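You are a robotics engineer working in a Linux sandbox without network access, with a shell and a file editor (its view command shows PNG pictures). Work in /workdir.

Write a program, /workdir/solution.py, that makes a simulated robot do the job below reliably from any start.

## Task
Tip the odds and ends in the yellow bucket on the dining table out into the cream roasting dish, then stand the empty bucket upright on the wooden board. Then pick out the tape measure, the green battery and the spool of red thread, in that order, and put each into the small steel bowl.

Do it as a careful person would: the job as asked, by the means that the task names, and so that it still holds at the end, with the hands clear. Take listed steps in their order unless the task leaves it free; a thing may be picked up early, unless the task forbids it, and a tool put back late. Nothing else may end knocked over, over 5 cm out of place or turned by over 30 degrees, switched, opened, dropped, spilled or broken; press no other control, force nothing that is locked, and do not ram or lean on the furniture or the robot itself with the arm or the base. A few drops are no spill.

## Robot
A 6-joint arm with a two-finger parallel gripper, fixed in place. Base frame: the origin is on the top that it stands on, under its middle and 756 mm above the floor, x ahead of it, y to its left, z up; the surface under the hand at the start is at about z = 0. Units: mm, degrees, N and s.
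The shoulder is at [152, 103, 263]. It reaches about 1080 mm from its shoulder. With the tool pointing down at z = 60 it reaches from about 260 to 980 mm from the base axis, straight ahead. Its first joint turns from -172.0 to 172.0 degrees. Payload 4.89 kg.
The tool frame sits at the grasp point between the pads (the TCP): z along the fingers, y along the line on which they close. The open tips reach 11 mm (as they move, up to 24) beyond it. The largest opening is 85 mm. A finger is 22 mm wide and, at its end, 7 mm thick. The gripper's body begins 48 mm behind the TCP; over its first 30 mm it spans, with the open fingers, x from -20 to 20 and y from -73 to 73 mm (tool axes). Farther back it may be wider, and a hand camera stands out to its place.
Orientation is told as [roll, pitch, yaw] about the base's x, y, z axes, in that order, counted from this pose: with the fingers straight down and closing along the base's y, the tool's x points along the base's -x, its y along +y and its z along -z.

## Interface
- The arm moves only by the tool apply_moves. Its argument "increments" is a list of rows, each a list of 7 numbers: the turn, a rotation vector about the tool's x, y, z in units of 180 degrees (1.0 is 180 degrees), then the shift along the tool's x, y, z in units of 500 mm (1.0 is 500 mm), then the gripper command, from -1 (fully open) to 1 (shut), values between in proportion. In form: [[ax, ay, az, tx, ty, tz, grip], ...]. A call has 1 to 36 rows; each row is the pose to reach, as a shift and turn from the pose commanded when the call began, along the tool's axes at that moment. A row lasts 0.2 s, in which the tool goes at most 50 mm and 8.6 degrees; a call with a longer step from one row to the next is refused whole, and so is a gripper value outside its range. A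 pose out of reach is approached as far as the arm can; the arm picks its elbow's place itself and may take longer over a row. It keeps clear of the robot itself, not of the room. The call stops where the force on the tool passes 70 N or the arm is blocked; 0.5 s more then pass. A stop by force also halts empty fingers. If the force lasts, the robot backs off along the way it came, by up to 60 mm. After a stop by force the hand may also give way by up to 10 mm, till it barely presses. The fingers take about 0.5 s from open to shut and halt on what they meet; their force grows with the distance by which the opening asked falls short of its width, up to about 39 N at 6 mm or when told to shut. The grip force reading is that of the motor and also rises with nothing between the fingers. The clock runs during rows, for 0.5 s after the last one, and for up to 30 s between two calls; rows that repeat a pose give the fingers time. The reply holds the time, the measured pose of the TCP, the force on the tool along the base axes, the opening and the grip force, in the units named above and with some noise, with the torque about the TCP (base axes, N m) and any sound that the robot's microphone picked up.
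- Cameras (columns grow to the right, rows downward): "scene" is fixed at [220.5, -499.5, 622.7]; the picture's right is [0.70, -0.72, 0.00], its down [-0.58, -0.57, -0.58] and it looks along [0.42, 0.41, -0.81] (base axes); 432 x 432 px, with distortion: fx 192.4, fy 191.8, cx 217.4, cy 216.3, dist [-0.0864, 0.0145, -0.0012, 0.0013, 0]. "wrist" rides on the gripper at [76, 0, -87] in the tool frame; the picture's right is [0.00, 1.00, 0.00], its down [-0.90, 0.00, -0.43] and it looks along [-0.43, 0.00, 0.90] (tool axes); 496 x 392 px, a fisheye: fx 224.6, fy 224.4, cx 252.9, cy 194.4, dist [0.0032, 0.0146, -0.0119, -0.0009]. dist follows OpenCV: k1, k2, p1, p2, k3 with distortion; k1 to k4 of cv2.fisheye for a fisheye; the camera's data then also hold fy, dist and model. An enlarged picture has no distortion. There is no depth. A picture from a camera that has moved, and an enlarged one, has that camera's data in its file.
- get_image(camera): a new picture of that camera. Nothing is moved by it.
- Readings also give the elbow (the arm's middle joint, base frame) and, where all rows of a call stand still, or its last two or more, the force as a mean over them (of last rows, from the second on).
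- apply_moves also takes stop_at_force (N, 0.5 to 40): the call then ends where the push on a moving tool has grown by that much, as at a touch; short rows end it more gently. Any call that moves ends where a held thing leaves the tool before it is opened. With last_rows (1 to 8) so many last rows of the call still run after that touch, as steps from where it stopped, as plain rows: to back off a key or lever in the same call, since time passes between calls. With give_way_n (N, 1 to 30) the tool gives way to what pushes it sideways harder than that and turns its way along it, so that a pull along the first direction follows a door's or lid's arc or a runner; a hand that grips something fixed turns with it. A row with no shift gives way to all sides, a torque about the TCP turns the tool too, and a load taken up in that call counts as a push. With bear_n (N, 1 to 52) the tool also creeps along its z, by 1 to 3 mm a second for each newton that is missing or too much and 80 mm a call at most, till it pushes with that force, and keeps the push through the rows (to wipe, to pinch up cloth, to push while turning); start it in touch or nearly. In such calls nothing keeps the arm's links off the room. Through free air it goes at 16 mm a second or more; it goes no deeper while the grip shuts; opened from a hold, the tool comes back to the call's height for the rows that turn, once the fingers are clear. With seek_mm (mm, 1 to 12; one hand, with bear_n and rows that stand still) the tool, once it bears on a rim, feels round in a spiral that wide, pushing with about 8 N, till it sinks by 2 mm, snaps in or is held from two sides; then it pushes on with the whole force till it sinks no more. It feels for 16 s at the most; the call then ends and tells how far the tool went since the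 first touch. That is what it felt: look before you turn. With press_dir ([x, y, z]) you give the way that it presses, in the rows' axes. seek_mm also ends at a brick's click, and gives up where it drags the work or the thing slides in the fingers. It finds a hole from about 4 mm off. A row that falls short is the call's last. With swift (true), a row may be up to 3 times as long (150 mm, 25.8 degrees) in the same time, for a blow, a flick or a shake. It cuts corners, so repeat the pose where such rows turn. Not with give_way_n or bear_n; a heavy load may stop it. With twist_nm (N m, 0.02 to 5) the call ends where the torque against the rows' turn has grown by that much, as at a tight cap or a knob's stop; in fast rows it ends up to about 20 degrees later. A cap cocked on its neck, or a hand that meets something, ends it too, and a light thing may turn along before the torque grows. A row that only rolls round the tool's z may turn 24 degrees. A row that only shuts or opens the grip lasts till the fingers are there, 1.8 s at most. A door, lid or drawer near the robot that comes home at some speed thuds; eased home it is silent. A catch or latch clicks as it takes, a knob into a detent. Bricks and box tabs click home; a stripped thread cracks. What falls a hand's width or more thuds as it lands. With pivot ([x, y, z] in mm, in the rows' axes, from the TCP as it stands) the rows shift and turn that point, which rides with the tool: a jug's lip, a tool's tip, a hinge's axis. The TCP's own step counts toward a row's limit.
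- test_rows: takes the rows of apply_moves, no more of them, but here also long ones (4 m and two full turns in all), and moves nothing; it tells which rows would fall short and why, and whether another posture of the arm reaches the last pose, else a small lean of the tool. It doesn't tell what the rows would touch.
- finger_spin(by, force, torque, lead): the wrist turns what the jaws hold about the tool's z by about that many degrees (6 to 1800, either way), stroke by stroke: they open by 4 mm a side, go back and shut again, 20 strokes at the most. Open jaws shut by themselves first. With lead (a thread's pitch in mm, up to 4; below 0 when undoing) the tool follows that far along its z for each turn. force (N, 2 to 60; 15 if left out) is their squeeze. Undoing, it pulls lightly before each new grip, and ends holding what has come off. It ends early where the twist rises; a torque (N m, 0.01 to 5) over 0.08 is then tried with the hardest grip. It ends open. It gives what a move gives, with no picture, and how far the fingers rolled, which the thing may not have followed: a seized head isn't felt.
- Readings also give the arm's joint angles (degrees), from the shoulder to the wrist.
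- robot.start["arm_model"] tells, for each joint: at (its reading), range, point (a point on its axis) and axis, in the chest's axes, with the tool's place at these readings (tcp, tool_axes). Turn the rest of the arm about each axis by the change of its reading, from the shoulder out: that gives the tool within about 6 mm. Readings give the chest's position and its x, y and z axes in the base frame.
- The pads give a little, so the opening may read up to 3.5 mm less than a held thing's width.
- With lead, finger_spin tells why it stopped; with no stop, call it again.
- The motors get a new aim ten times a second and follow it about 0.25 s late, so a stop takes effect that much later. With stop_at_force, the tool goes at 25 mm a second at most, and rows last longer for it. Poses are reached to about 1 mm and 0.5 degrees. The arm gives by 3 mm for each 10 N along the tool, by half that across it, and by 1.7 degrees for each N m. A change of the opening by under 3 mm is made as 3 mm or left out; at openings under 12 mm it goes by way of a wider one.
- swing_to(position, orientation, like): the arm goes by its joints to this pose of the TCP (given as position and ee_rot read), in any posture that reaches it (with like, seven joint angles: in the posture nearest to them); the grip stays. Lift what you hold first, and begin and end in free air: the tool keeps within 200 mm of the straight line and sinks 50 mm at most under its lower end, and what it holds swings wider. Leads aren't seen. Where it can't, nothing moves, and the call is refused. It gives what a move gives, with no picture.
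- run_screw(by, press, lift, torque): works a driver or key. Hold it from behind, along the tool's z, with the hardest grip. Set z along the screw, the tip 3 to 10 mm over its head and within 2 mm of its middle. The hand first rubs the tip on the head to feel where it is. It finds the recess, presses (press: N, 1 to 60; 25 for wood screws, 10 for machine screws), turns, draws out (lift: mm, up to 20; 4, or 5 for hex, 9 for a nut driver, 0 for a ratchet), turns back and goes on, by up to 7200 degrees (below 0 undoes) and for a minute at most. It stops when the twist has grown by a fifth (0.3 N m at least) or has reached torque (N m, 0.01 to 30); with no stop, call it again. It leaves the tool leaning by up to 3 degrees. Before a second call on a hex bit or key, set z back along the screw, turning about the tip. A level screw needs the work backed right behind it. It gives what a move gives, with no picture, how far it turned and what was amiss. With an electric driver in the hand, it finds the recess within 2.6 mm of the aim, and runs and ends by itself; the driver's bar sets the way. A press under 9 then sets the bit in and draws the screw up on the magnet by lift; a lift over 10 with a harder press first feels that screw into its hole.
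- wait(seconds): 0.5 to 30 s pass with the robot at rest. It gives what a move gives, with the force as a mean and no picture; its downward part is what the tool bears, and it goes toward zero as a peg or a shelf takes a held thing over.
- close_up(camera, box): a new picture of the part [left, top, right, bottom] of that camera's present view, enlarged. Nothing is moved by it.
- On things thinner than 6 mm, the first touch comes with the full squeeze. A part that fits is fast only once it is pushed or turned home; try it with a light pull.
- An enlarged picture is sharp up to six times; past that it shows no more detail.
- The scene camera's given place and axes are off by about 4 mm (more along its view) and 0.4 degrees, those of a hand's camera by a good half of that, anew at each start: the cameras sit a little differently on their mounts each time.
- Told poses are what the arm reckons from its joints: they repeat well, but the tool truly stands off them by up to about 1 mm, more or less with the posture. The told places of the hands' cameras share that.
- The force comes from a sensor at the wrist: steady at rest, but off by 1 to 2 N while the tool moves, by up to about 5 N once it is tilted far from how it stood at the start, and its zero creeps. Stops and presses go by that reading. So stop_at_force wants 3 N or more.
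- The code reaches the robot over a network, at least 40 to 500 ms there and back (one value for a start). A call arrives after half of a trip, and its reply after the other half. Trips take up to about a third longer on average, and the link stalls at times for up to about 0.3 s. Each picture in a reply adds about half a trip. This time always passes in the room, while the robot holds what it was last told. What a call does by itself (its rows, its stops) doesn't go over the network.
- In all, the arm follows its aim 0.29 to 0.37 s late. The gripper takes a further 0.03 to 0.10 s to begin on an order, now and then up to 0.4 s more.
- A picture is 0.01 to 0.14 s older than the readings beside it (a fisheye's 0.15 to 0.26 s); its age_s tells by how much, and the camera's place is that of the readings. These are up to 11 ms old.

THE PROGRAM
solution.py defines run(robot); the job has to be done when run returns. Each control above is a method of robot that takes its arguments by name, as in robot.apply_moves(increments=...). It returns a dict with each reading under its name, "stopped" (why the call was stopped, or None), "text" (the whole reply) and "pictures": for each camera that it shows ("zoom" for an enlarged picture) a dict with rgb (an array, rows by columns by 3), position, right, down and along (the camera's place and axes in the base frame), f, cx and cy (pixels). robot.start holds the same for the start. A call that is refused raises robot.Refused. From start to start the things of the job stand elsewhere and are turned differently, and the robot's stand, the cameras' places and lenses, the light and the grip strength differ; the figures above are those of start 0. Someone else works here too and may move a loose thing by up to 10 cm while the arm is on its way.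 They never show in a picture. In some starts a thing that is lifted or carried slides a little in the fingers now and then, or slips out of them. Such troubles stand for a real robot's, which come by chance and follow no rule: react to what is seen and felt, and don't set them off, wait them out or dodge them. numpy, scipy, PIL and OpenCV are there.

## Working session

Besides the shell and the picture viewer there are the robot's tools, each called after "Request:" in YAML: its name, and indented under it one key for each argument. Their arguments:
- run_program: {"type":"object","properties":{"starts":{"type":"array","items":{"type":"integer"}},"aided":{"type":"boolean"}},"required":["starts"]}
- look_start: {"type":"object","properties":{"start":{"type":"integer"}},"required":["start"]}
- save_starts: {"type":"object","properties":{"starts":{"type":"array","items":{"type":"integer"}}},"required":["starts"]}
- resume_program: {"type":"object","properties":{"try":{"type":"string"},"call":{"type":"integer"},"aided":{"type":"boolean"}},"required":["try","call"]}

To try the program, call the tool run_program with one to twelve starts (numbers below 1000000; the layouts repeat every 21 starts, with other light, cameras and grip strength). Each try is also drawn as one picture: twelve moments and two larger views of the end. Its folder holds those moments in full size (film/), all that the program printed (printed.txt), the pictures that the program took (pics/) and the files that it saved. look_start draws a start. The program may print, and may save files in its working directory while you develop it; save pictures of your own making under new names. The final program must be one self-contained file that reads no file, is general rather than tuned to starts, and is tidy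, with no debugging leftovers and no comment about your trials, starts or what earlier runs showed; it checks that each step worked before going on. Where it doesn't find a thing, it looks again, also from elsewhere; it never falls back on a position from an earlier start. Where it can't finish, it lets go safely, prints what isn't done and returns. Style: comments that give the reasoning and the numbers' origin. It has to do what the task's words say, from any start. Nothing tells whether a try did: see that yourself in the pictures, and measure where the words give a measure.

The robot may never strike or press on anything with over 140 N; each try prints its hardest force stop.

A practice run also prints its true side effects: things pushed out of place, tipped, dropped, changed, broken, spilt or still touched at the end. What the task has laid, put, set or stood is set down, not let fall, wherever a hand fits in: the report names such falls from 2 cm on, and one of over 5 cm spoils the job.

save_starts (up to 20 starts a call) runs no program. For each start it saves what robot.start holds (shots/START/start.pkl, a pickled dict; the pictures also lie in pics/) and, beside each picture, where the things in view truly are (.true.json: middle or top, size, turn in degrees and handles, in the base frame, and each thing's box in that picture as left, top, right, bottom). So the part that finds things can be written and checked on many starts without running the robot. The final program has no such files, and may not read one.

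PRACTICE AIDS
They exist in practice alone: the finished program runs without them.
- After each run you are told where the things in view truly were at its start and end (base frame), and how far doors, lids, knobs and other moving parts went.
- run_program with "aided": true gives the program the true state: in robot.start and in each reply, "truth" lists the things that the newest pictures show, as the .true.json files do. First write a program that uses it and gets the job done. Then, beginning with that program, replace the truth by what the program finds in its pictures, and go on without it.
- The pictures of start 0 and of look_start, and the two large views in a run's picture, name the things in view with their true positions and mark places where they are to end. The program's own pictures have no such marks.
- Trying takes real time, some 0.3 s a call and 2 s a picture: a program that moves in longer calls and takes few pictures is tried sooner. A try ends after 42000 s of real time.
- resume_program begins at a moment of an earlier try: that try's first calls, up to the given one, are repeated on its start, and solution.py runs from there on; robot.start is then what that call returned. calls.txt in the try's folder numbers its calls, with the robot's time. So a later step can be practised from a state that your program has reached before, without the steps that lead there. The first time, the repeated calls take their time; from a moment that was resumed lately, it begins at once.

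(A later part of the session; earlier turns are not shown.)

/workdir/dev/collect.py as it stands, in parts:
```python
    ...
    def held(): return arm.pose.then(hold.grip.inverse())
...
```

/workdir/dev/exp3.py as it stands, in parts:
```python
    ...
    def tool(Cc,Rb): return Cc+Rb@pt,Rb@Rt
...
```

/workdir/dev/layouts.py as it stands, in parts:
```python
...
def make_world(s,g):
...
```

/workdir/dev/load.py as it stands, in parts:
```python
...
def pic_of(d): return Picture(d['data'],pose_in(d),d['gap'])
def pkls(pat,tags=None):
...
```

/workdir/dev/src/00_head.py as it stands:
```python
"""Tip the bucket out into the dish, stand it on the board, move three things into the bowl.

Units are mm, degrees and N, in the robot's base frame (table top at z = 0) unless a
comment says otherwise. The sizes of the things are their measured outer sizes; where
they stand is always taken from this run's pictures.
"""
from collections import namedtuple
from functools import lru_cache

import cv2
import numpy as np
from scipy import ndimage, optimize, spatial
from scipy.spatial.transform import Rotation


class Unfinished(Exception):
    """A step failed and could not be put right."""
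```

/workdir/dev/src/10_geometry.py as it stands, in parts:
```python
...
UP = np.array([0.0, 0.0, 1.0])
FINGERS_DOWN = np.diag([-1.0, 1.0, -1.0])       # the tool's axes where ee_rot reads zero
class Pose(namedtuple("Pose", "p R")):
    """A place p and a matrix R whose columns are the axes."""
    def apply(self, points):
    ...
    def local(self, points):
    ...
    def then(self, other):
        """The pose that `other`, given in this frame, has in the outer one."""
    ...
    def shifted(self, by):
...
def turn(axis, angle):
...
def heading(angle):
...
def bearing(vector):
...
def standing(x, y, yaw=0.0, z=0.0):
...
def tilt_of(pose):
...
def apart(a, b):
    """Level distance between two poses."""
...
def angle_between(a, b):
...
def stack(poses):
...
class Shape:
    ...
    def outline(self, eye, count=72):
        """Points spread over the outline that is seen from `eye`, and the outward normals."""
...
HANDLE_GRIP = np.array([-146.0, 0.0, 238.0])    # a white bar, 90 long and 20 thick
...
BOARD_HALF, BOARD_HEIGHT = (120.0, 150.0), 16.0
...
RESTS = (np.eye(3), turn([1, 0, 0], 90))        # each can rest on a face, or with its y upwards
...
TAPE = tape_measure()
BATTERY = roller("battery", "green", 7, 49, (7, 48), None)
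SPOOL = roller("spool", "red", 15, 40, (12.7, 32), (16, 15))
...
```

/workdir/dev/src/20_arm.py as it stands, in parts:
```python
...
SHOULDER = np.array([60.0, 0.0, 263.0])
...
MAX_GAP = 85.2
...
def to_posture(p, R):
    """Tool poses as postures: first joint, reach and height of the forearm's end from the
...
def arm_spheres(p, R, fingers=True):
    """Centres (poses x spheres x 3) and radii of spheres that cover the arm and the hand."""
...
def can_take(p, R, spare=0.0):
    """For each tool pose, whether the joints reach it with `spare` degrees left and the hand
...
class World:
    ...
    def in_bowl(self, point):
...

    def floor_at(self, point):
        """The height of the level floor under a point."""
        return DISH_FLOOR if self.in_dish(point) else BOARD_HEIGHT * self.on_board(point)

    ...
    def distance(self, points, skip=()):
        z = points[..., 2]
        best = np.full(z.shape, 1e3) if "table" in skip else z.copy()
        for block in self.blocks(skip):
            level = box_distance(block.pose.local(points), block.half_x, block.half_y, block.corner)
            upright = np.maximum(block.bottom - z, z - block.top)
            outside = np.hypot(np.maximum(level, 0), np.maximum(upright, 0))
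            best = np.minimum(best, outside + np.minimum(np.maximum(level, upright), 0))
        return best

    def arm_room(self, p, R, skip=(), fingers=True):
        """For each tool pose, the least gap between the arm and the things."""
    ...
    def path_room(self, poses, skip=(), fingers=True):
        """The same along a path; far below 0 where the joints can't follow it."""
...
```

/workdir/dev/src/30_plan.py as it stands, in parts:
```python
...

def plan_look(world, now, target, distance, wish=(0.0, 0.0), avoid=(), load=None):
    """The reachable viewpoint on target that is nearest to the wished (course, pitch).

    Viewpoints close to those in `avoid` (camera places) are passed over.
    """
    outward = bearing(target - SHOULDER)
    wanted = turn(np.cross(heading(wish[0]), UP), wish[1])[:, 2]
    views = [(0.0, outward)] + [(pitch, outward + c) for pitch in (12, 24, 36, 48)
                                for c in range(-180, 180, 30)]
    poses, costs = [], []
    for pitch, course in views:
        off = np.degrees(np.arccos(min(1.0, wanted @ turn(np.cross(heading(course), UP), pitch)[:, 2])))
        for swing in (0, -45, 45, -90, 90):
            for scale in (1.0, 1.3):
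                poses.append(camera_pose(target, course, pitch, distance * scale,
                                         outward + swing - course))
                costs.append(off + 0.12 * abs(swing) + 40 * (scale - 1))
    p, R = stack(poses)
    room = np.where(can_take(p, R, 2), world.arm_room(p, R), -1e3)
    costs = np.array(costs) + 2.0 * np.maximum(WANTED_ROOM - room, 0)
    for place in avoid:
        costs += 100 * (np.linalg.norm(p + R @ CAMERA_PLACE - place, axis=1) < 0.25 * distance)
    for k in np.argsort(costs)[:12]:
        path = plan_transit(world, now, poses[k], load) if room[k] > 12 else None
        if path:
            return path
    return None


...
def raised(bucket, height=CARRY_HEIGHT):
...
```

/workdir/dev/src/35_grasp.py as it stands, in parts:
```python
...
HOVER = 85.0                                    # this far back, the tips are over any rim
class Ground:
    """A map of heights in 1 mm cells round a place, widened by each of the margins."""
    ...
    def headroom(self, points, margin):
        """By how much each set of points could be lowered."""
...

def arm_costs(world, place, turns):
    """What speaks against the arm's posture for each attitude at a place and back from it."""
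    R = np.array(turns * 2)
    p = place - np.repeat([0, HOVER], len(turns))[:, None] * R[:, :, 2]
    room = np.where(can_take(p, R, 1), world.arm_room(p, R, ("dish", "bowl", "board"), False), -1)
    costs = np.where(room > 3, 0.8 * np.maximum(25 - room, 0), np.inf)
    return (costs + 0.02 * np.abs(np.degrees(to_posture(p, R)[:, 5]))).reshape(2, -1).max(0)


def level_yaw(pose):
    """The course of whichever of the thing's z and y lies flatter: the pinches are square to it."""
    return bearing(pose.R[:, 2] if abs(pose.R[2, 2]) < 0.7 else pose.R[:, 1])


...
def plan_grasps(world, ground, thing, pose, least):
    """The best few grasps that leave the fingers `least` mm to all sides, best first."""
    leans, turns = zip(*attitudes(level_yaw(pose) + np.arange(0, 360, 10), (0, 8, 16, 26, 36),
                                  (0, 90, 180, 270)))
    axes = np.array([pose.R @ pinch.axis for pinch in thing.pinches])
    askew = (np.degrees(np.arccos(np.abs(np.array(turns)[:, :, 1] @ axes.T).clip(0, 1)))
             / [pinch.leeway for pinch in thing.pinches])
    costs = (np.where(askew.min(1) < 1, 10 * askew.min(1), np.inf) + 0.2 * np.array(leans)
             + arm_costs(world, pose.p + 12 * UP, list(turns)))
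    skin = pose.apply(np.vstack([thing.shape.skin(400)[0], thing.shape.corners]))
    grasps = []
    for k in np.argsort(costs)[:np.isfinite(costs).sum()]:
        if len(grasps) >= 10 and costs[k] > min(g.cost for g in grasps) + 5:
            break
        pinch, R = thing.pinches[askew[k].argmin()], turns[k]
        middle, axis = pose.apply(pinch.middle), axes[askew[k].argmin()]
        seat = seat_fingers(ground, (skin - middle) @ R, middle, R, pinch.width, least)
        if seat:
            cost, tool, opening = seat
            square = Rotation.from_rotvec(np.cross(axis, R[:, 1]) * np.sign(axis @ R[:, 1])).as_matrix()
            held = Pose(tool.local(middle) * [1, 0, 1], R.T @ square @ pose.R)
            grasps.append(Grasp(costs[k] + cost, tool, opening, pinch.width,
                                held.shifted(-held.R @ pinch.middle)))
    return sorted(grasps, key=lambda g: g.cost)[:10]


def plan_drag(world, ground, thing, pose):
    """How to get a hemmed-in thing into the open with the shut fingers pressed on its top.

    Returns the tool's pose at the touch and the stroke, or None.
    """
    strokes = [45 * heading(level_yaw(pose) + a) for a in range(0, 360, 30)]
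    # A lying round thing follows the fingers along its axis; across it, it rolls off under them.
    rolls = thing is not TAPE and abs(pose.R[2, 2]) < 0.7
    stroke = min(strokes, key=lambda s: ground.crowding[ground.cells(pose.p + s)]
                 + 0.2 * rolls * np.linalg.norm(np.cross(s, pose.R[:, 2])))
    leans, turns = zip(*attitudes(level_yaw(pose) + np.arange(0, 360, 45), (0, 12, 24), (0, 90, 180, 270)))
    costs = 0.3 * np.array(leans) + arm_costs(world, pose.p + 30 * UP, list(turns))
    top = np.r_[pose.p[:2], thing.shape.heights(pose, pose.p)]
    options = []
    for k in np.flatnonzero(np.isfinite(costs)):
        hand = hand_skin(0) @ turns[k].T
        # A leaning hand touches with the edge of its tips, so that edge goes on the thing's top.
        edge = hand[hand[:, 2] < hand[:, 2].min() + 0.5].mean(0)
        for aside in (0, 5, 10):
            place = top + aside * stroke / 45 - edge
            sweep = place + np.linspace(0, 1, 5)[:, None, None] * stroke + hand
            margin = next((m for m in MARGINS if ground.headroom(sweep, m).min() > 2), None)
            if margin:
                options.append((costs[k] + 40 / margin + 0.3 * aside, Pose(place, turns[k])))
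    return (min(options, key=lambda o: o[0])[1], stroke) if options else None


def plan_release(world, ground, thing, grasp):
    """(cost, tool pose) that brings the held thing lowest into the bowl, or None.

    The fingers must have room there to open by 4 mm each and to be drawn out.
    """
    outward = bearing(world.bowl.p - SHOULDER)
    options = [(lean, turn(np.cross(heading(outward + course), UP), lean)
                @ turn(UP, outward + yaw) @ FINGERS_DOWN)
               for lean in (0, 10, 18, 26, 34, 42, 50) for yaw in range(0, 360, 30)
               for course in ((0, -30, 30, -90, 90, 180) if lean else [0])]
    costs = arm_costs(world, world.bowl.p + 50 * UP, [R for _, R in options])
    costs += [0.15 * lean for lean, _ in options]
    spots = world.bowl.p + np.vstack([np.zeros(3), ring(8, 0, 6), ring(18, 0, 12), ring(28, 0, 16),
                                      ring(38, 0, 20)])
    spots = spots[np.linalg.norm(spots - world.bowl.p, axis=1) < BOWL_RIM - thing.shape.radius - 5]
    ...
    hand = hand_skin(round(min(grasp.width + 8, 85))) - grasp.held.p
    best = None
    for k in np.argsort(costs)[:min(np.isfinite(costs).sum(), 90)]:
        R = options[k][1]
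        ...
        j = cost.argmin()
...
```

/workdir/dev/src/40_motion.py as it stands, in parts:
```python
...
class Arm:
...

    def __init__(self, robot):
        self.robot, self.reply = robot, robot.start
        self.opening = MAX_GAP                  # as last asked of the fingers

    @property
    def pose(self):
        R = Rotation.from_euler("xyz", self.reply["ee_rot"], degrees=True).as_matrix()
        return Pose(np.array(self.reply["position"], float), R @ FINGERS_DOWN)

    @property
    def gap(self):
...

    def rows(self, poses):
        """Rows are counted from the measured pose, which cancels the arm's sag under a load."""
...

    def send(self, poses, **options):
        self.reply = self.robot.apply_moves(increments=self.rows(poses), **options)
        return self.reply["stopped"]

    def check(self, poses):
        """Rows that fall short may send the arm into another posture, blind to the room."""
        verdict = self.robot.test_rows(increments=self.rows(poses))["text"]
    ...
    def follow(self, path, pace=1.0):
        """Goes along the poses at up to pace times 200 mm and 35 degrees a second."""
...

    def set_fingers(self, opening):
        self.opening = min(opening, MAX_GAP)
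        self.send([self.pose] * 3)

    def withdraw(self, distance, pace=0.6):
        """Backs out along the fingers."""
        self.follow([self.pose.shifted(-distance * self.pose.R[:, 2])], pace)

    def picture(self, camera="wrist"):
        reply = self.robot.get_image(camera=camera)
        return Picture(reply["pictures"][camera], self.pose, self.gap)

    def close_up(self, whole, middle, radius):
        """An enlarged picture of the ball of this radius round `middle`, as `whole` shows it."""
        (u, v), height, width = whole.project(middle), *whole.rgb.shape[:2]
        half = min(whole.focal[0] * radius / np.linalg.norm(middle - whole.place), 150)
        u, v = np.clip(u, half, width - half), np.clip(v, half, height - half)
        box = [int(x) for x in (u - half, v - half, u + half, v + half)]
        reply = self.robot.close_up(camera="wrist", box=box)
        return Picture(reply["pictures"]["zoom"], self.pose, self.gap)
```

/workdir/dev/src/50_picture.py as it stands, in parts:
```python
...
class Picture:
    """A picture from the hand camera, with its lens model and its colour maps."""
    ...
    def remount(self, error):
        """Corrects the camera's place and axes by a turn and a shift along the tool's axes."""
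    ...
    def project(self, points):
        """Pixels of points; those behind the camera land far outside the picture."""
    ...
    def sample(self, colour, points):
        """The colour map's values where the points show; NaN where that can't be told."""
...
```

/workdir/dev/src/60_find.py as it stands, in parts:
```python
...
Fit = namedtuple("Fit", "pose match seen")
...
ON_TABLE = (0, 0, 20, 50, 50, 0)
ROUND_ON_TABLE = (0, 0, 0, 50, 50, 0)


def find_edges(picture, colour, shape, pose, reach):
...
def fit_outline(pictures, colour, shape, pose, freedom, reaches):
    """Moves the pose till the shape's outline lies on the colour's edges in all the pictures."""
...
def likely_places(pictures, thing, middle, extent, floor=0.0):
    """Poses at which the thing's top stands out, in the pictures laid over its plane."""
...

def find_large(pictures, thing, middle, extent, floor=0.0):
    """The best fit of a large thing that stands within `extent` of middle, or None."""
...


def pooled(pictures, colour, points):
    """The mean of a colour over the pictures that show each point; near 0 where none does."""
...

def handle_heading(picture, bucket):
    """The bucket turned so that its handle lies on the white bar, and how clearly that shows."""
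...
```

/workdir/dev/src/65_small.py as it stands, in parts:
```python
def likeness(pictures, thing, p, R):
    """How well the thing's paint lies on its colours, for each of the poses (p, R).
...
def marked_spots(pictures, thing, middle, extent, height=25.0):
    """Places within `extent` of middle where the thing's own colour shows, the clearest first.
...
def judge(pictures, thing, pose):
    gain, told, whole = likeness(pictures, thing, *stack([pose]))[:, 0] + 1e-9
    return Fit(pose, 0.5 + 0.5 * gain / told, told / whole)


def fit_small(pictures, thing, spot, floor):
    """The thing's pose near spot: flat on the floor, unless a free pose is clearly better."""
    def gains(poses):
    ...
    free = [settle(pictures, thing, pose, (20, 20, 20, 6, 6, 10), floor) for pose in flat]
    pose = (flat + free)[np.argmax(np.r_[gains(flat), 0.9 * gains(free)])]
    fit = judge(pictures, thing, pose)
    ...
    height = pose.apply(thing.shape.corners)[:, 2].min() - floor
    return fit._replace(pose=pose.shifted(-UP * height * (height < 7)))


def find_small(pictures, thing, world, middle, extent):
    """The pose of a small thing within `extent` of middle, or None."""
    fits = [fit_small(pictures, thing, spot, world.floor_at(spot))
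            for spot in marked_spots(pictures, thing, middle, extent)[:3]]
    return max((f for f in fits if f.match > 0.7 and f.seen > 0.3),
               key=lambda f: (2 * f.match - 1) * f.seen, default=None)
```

```bash
cd /workdir; cat > dev/t2.py <<'E'
exec(open('/workdir/dev/load.py').read())
import layouts
np.set_printoptions(linewidth=170,suppress=True,precision=0)
for s in (1,11,13,10):
    w=layouts.make_world(s,globals()); out=bearing(w.bowl.p-SHOULDER); w.bucket=raised(w.board,16)
    print(s,w.bowl.p,w.board.p,round(w.board.yaw),round(out))
    for off in ((0,0),(0,30),(0,-30),(12,0),(-12,0)):
        w.bucket=standing(*w.board.apply([*off,0])[:2],200,16); o=[]
        for lean in (0,10,18,26,34,42,50):
            R=np.array([turn(np.cross(heading(out+c),UP),lean)@turn(UP,out)@FINGERS_DOWN for c in range(-90,91,15)]); p=np.tile(w.bowl.p+[0,0,42],(len(R),1))
            r=np.where(can_take(p,R,1),w.arm_room(p,R,('bowl',),False),-99); k=r.argmax()
            c,rad=arm_spheres(p[k:k+1],R[k:k+1]); j=(w.distance(c[0,6:],('bowl',))-rad[6:])[:44].argmin()+6
            o.append('%d:%d(c%d,s%d)'%(lean,r[k],k*15-90,j))
        print('  ',off,*o)
E
python3 dev/t2.py
```

```text
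1 [1030. -232.    0.] [559. -35.   0.] 45 -13
   (0, 0) 0:-99(c-90,s12) 10:-99(c-90,s12) 18:-99(c-90,s12) 26:-12(c15,s9) 34:0(c15,s21) 42:1(c15,s21) 50:-3(c15,s8)
   (0, 30) 0:-99(c-90,s12) 10:-99(c-90,s12) 18:-99(c-90,s12) 26:-16(c0,s8) 34:-2(c0,s8) 42:-2(c0,s21) 50:-8(c0,s8)
   (0, -30) 0:-99(c-90,s12) 10:-99(c-90,s12) 18:-99(c-90,s12) 26:-19(c15,s21) 34:-5(c30,s9) 42:-2(c30,s9) 50:-10(c30,s9)
   (12, 0) 0:-99(c-90,s12) 10:-99(c-90,s12) 18:-99(c-90,s12) 26:-10(c0,s21) 34:3(c15,s9) 42:5(c15,s9) 50:-2(c15,s9)
   (-12, 0) 0:-99(c-90,s12) 10:-99(c-90,s12) 18:-99(c-90,s12) 26:-13(c15,s8) 34:-6(c15,s21) 42:-7(c15,s21) 50:-7(c15,s20)
11 [ 985. -303.    0.] [523.   0.   0.] 45 -18
   (0, 0) 0:-99(c-90,s12) 10:-99(c-90,s12) 18:-10(c0,s7) 26:7(c0,s7) 34:13(c0,s7) 42:11(c0,s7) 50:4(c15,s7)
   (0, 30) 0:-99(c-90,s12) 10:-99(c-90,s12) 18:-16(c0,s7) 26:1(c0,s7) 34:8(c0,s7) 42:6(c15,s7) 50:0(c15,s7)
   (0, -30) 0:-99(c-90,s12) 10:-99(c-90,s12) 18:-7(c0,s8) 26:13(c0,s8) 34:20(c0,s8) 42:18(c0,s8) 50:9(c15,s8)
   (12, 0) 0:-99(c-90,s12) 10:-99(c-90,s12) 18:-8(c0,s8) 26:11(c0,s7) 34:17(c0,s7) 42:16(c15,s7) 50:8(c15,s8)
   (-12, 0) 0:-99(c-90,s12) 10:-99(c-90,s12) 18:-14(c0,s7) 26:4(c0,s7) 34:10(c0,s7) 42:8(c0,s7) 50:1(c0,s7)
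13 [ 969. -202.    0.] [523. -71.   0.] 45 -13
   (0, 0) 0:-99(c-90,s12) 10:8(c30,s23) 18:15(c45,s23) 26:18(c60,s8) 34:21(c60,s7) 42:18(c60,s7) 50:14(c45,s22)
   (0, 30) 0:-99(c-90,s12) 10:11(c0,s7) 18:21(c15,s23) 26:26(c30,s23) 34:25(c45,s7) 42:22(c45,s7) 50:13(c45,s7)
   (0, -30) 0:-99(c-90,s12) 10:0(c45,s23) 18:3(c45,s24) 26:6(c60,s23) 34:8(c60,s23) 42:9(c60,s22) 50:11(c60,s22)
   (12, 0) 0:-99(c-90,s12) 10:10(c30,s23) 18:18(c45,s23) 26:21(c45,s23) 34:22(c45,s23) 42:22(c45,s22) 50:22(c45,s22)
   (-12, 0) 0:-99(c-90,s12) 10:7(c30,s23) 18:13(c45,s23) 26:15(c60,s22) 34:17(c60,s22) 42:15(c60,s7) 50:8(c60,s7)
10 [1001. -116.    0.] [523.   0.   0.] 45 -7
   (0, 0) 0:-99(c-90,s12) 10:-6(c0,s8) 18:15(c15,s22) 26:21(c30,s22) 34:20(c30,s22) 42:17(c30,s22) 50:15(c30,s21)
   (0, 30) 0:-99(c-90,s12) 10:-12(c0,s7) 18:12(c0,s7) 26:22(c15,s7) 34:25(c15,s22) 42:19(c15,s22) 50:13(c15,s7)
   (0, -30) 0:-99(c-90,s12) 10:-6(c15,s23) 18:4(c30,s23) 26:11(c45,s22) 34:13(c45,s22) 42:13(c45,s22) 50:14(c45,s8)
   (12, 0) 0:-99(c-90,s12) 10:-6(c0,s8) 18:17(c15,s22) 26:25(c30,s22) 34:25(c30,s22) 42:23(c30,s22) 50:19(c30,s7)
   (-12, 0) 0:-99(c-90,s12) 10:-6(c0,s8) 18:13(c15,s22) 26:18(c30,s22) 34:16(c30,s22) 42:13(c45,s7) 50:8(c30,s21)
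```

```bash
cd /workdir; python3 - <<'E'
f='dev/src/35_grasp.py'; s=open(f).read()
a=s.index("def arm_costs"); b=s.index("def level_yaw")
s=s[:a]+'''def arm_costs(world, places, turns):
    """What speaks against the arm's posture for each place and attitude, and back from there."""
    places, turns = np.broadcast_arrays(np.asarray(places)[..., None], turns)
    R = np.concatenate([turns, turns])
    p = np.concatenate([places[..., 0], places[..., 0] - HOVER * turns[:, :, 2]])
    room = np.where(can_take(p, R, 1), world.arm_room(p, R, ("dish", "bowl", "board"), False), -1)
    costs = np.where(room > 3, np.maximum(25 - room, 0) ** 2 / 15, np.inf)
    return (costs + 0.02 * np.abs(np.degrees(to_posture(p, R)[:, 5]))).reshape(2, -1).max(0)


def bowl_attitudes(world):
    """The attitudes in which the hand can get into the bowl, as (cost, R), best first.

    A far bowl is only in reach with the fingers leaning outwards, and the arm is then low
    over the bucket. So it is tried at the near side of the bowl, where it is a little higher.
    """
    outward = bearing(world.bowl.p - SHOULDER)
    leans = [(0, 0)] + [(lean, course) for lean in (10, 18, 26, 34, 42)
                        for course in (0, -20, 20, -45, 45, -90, 90, 180)]
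    turns = np.array([turn(np.cross(heading(outward + course), UP), lean) @ turn(UP, outward + yaw)
                      @ FINGERS_DOWN for lean, course in leans for yaw in range(0, 360, 30)])
    own = np.repeat([0.15 * lean for lean, _ in leans], 12)
    costs = own + np.mean([arm_costs(world, world.bowl.p + 50 * UP - near * heading(outward), turns)
                           .clip(0, 60) for near in (0, 25)], axis=0)
    return [(costs[k], turns[k]) for k in np.argsort(costs)[:70] if costs[k] < 60]


def plan_bucket_spot(world):
    """The place on the board where the bucket is least in the arm's way to the bowl.

    The foot is 206 across and the board 240 by 300, so all of these keep it on the board.
    """
    def cost(offset):
        trial = copy.copy(world)
        trial.bucket = standing(*world.board.apply(offset)[:2], 0, BOARD_HEIGHT)
        return min((c for c, _ in bowl_attitudes(trial)), default=60) + 0.1 * np.abs(offset) @ [2, 1, 0]

    return np.array(min(((x, y, 0) for x in (0, -9, 9) for y in (0, -28, 28)), key=cost), float)


'''+s[b:]
s=s.replace("12 * UP, list(turns))","12 * UP, turns)").replace("30 * UP, list(turns))","30 * UP, turns)")
a=s.index("    outward = bearing(world.bowl.p - SHOULDER)\n    options"); b=s.index("    spots = world.bowl.p +")
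s=s[:a]+s[b:]
a=s.index("    best = None\n    for k in np.argsort(costs)[:min")
s=s[:a]+'''    places, turns, costs = [], [], []
    for _, R in bowl_attitudes(world):
        touch = -ground.headroom(spots[:, None] + body @ R.T, 0)
        height = np.maximum(touch, 1 - ground.headroom(spots[:, None] + hand @ R.T, 3))
        # Low is good, and better still where the thing itself touches down and has no way to fall.
        cost = height + 0.7 * (height - touch) + 0.15 * np.degrees(np.arccos(-R[2, 2].clip(-1, 1)))
        for k in np.argsort(cost)[:16]:
            places.append(spots[k] + height[k] * UP - R @ grasp.held.p)
            turns.append(R)
            costs.append(cost[k])
    costs = np.array(costs) + arm_costs(world, places, turns) if costs else np.array([np.inf])
    k = costs.argmin()
    return (costs[k], Pose(places[k], turns[k])) if np.isfinite(costs[k]) else None


'''
s=s.replace("    return sorted(grasps, key=lambda g: g.cost)[:10]","    return sorted(grasps, key=lambda g: g.cost)[:6]")
open(f,'w').write(s)
f='dev/src/00_head.py'; s=open(f).read()
s=s.replace("from collections import namedtuple\n","import copy\nfrom collections import namedtuple\n"); open(f,'w').write(s)
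E
cat > dev/t2.py <<'E'
exec(open('/workdir/dev/load.py').read())
import layouts
for s in (0,1,10,11,13,15,18):
    w=layouts.make_world(s,globals()); t=time.time(); off=plan_bucket_spot(w); w.bucket=standing(*w.board.apply(off)[:2],200,16); o=[s,off,'%.1fs'%(time.time()-t)]; cont=[]
    for th,pose in ((TAPE,standing(10,20,33,21)),(BATTERY,Pose(np.array([0,0,12.]),RESTS[1])),(SPOOL,Pose(np.array([0,0,20.]),RESTS[1]))):
        t=time.time(); pose=w.dish.then(pose); G=plan_grasps(w,Ground(w,pose.p,[]),th,pose,2)
        gb=Ground(w,w.bowl.p,cont); R=[(plan_release(w,gb,th,g),g) for g in G]; r,g=min(((r,g) for r,g in R if r),key=lambda o:o[0][0]*.6+o[1].cost)
        P=r[1].then(g.held); cont.append((th,P if th is not TAPE else w.bowl.then(standing(0,0,0,29))))
        o.append('| w%d g%.0f rel%.0f lean%.0f r%.0f z%.0f tilt%.0f room%.0f %.1fs'%(g.width,g.cost,r[0],180-tilt_of(r[1]),apart(P,w.bowl),P.p[2],tilt_of(P),w.path_room([r[1]],('bowl',),False)[0],time.time()-t))
    print(*o)
E
python3 dev/t2.py
```

```text
0 [0. 0. 0.] 1.7s | w66 g6 rel31 lean0 r0 z30 tilt0 room21 2.1s | w14 g7 rel52 lean0 r28 z51 tilt90 room36 3.5s | w30 g5 rel60 lean0 r28 z60 tilt90 room39 3.4s
1 [9. 0. 0.] 1.6s | w66 g6 rel60 lean34 r8 z49 tilt34 room22 2.0s | w14 g7 rel55 lean18 r28 z52 tilt106 room25 3.7s | w40 g7 rel67 lean34 r18 z60 tilt96 room22 3.3s
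10 [0. 0. 0.] 1.6s | w66 g6 rel41 lean18 r0 z35 tilt18 room19 2.0s | w49 g7 rel55 lean18 r28 z52 tilt90 room35 3.5s | w40 g5 rel63 lean18 r18 z60 tilt90 room29 3.3s
11 [0. 0. 0.] 1.5s | w66 g6 rel48 lean26 r8 z41 tilt26 room20 2.0s | w49 g7 rel57 lean26 r28 z52 tilt90 room44 3.3s | w40 g5 rel64 lean26 r18 z60 tilt90 room29 3.3s
13 [0. 0. 0.] 1.5s | w70 g7 rel41 lean18 r8 z31 tilt18 room15 1.9s | w49 g7 rel54 lean10 r18 z52 tilt90 room24 3.3s | w40 g5 rel64 lean18 r18 z61 tilt96 room27 3.2s
15 [0. 0. 0.] 1.5s | w66 g6 rel41 lean18 r0 z37 tilt18 room26 2.1s | w49 g7 rel55 lean18 r18 z52 tilt90 room38 3.6s | w40 g5 rel63 lean26 r38 z57 tilt94 room21 3.4s
18 [0. 0. 0.] 1.5s | w66 g6 rel34 lean10 r0 z31 tilt10 room25 2.0s | w14 g7 rel52 lean0 r28 z52 tilt90 room36 3.5s | w30 g5 rel60 lean0 r28 z60 tilt90 room45 3.4s
```

```bash
cd /workdir; sed -i 's/np.maximum(25 - room, 0) \*\* 2 \/ 15/np.maximum(20 - room, 0) ** 2 \/ 15/' dev/src/35_grasp.py
python3 - <<'E'
f='dev/src/30_plan.py'; s=open(f).read()
s=s.replace('wish=(0.0, 0.0), avoid=(), load=None):','wish=(0, 0, 0), avoid=(), load=None):')
s=s.replace('nearest to the wished (course, pitch).','nearest to the wished course, pitch and swing.')
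s=s.replace("off + 0.12 * abs(swing) +","off + 0.12 * abs(swing - wish[2]) +").replace("< 0.25 * distance)","< 0.4 * distance)")
open(f,'w').write(s)

f='dev/src/40_motion.py'; s=open(f).read()
s=s.replace('''        self.opening = MAX_GAP                  # as last asked of the fingers
''','''        self.opening = MAX_GAP                  # as last asked of the fingers
        self.trail = []                         # the poses passed since they last shut
        self.mount = np.zeros(6)                # the hand camera's error, as far as it is known
        self.lens = Picture(robot.start["pictures"]["wrist"], self.pose, self.gap)
''')
s=s.replace('''    def rows(self, poses):''','''    @property
    def holds_something(self):
        return self.opening == 0 and self.gap > 3

    def rows(self, poses):''')
s=s.replace('''        self.reply = self.robot.apply_moves(increments=self.rows(poses), **options)
''','''        self.reply = self.robot.apply_moves(increments=self.rows(poses), **options)
        here = self.pose
        reached = np.argmin([np.linalg.norm(x.p - here.p) + 5 * angle_between(x, here) for x in poses])
        self.trail += poses[:reached + 1]
''')
a=s.index("    def set_fingers")
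s=s[:a]+'''    def set_fingers(self, opening):
        self.opening, self.trail = min(opening, MAX_GAP), []
        self.send([self.pose] * 3)

    def shift(self, by, pace=0.6):
        self.follow([self.pose.shifted(by)], pace)

    def withdraw(self, distance):
        """Backs out along the fingers."""
        self.shift(-distance * self.pose.R[:, 2])

    def developed(self, data):
        picture = Picture(data, self.pose, self.gap)
        picture.remount(self.mount)
        return picture

    def picture(self):
        return self.developed(self.robot.get_image(camera="wrist")["pictures"]["wrist"])

    def close_up(self, middle, radius):
        """An enlarged picture of the ball of this radius round `middle`."""
        point = self.lens.tool.apply(self.pose.local(middle))
        (u, v), (height, width) = self.lens.project(point), self.lens.rgb.shape[:2]
        half = min(self.lens.focal[0] * radius / np.linalg.norm(point - self.lens.place), 150)
        u, v = np.clip(u, half, width - half), np.clip(v, half, height - half)
        box = [int(x) for x in (u - half, v - half, u + half, v + half)]
        return self.developed(self.robot.close_up(camera="wrist", box=box)["pictures"]["zoom"])


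'''
open(f,'w').write(s)

f='dev/src/60_find.py'; s=open(f).read()
a=s.index("def find_large"); b=s.index("def pooled")
s=s[:a]+'''def find_large(pictures, thing, middle, extent, floor=0.0, guesses=()):
    """The fit of a large thing that stands within `extent` of middle, or None.

    The right thing has three quarters of its outline on an edge; glints and others under half.
    """
    freedom = ON_TABLE if thing.half[0] != thing.half[1] else ROUND_ON_TABLE
    fits = [fit_outline(pictures, thing.colour, thing.shape, pose, freedom, (25, 15, 8, 5))
            for pose in likely_places(pictures, thing, middle, extent + 220, floor) + list(guesses)]
    return max((f for f in fits if f.match > 0.6 and f.seen * len(pictures) > 0.3
                and np.hypot(*(f.pose.p - middle)[:2]) < extent),
               key=lambda f: f.match + 0.2 * f.seen, default=None)


'''+s[b:]
a=s.index("def handle_heading")
s=s[:a]+'''def turned_to_handle(pictures, bucket):
    """The bucket's pose, turned about its axis till the handle lies on the white bar."""
    poses = [bucket.then(standing(0, 0, yaw)) for yaw in range(0, 360, 3)]
    bar = HANDLE_GRIP + np.array([[-5, y, 2] for y in range(-36, 37, 6)])

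    def whiteness(out):
        return pooled(pictures, "cream", np.array([x.apply(bar - [out, 0, 0]) for x in poses])).mean(1)

    return poses[np.argmax(np.maximum(whiteness(0), whiteness(4)) - whiteness(20))]


def bucket_contents(picture, bucket):
    """How many square mm of the bucket's floor are covered by something that isn't yellow."""
    x, y = np.meshgrid(*[np.arange(-96.0, 97, 2)] * 2)
    values = picture.sample("yellow", bucket.apply(np.dstack([x, y, np.full(x.shape, 15.0)])))
    return 4 * np.sum((values < 0.25) & (np.hypot(x, y) < 98))


'''
s=s.replace('''ROUND_ON_TABLE = (0, 0, 0, 50, 50, 0)
''','''ROUND_ON_TABLE = (0, 0, 0, 50, 50, 0)
LEANING = (15, 15, 0, 50, 50, 40)
''')
open(f,'w').write(s)

f='dev/src/65_small.py'; s=open(f).read()
s=s.replace('''    gain, told, whole = likeness(pictures, thing, *stack([pose]))[:, 0] + 1e-9
    return Fit(pose, 0.5 + 0.5 * gain / told, told / whole)''','''    """The fit at this pose. A patch of the colour that reaches well beyond it is something else."""
    gain, told, whole = likeness(pictures, thing, *stack([pose]))[:, 0] + 1e-9
    around = []
    for picture in pictures:
        points, normals = thing.shape.outline(pose.local(picture.place))
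        around.append(picture.sample(thing.mark, pose.apply(points + 7 * normals)))
    return Fit(pose, 0.5 + 0.5 * gain / told - 0.5 * np.nan_to_num(around).mean(), told / whole)''')
a=s.index("def find_small")
s=s[:a]+'''def find_small(pictures, thing, world, middle, extent):
    """The best fit of a small thing within `extent` of middle, however poor; None without a trace."""
    spots = [s for s in marked_spots(pictures, thing, middle, extent) if world.may_lie_at(s)]
    fits = [fit_small(pictures, thing, s, world.floor_at(s), world.in_bowl(s)) for s in spots[:3]]
    return max(fits, key=lambda f: (2 * f.match - 1) * f.seen, default=None)


def convincing(fit):
    """The right thing matches to 0.8 or more, short of glints; a chance patch to about 0.5."""
    return fit is not None and fit.match > 0.65 and fit.seen > 0.25


'''
s=s.replace('''def fit_small(pictures, thing, spot, floor):
    """The thing's pose near spot: flat on the floor, unless a free pose is clearly better."""''','''def fit_small(pictures, thing, spot, floor, uneven):
    """The thing's pose near spot: flat on an even floor, unless a free pose is clearly better."""''')
s=s.replace("0.9 * gains(free)])]","gains(free) * (1.0 if uneven else 0.9)])]").replace("(height < 7)))","(height < 7 and not uneven)))")
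open(f,'w').write(s)

f='dev/src/20_arm.py'; s=open(f).read()
s=s.replace('''    def floor_at(self, point):''','''    def may_lie_at(self, point):
        """False within the bucket, the fruit bowl and the like, whose colours mislead."""
        return self.distance(point, ("table", "dish", "bowl", "board")) > 0

    def floor_at(self, point):''').replace("best = np.full(z.shape, 1e3) if \"table\" in skip else z.copy()","best = np.full(z.shape, 1e3) if \"table\" in skip else z")
open(f,'w').write(s)
E
cat > dev/t2.py <<'E'
exec(open('/workdir/dev/load.py').read())
for d in list(pkls('010*',('bucket','stood')))+list(pkls('009*',('bucket','stood'))):
    t=d['truth']['bucket']; p=pic_of(d); b=standing(*t['centre'][:2],0,t['foot_top_z'][0])
    print(d['name'],d['tag'],t['tilt'],bucket_contents(p,b),end=' | ')
E
python3 dev/t2.py
```

```text
22:011 bucket 0 1236 | 22:040 stood 76 6212 | 23:011 bucket 0 2308 | 23:040 stood 76 164 | 24:011 bucket 0 2188 | 24:040 stood 0 0 | 25:011 bucket 0 1136 | 26:011 bucket 0 1124 | 26:040 stood 0 0 | 27:011 bucket 0 1728 | 28:011 bucket 0 824 | 28:040 stood 0 28 | 29:011 bucket 0 1656 | 29:040 stood 0 16 | 30:011 bucket 0 2308 | 30:040 stood 0 56 | 31:011 bucket 0 2380 | 31:040 stood 0 12 | 32:011 bucket 0 528 | 32:040 stood 0 0 | 34:011 bucket 0 2256 | 0:011 bucket 0 2428 | 0:039 stood 0 360 | 
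```

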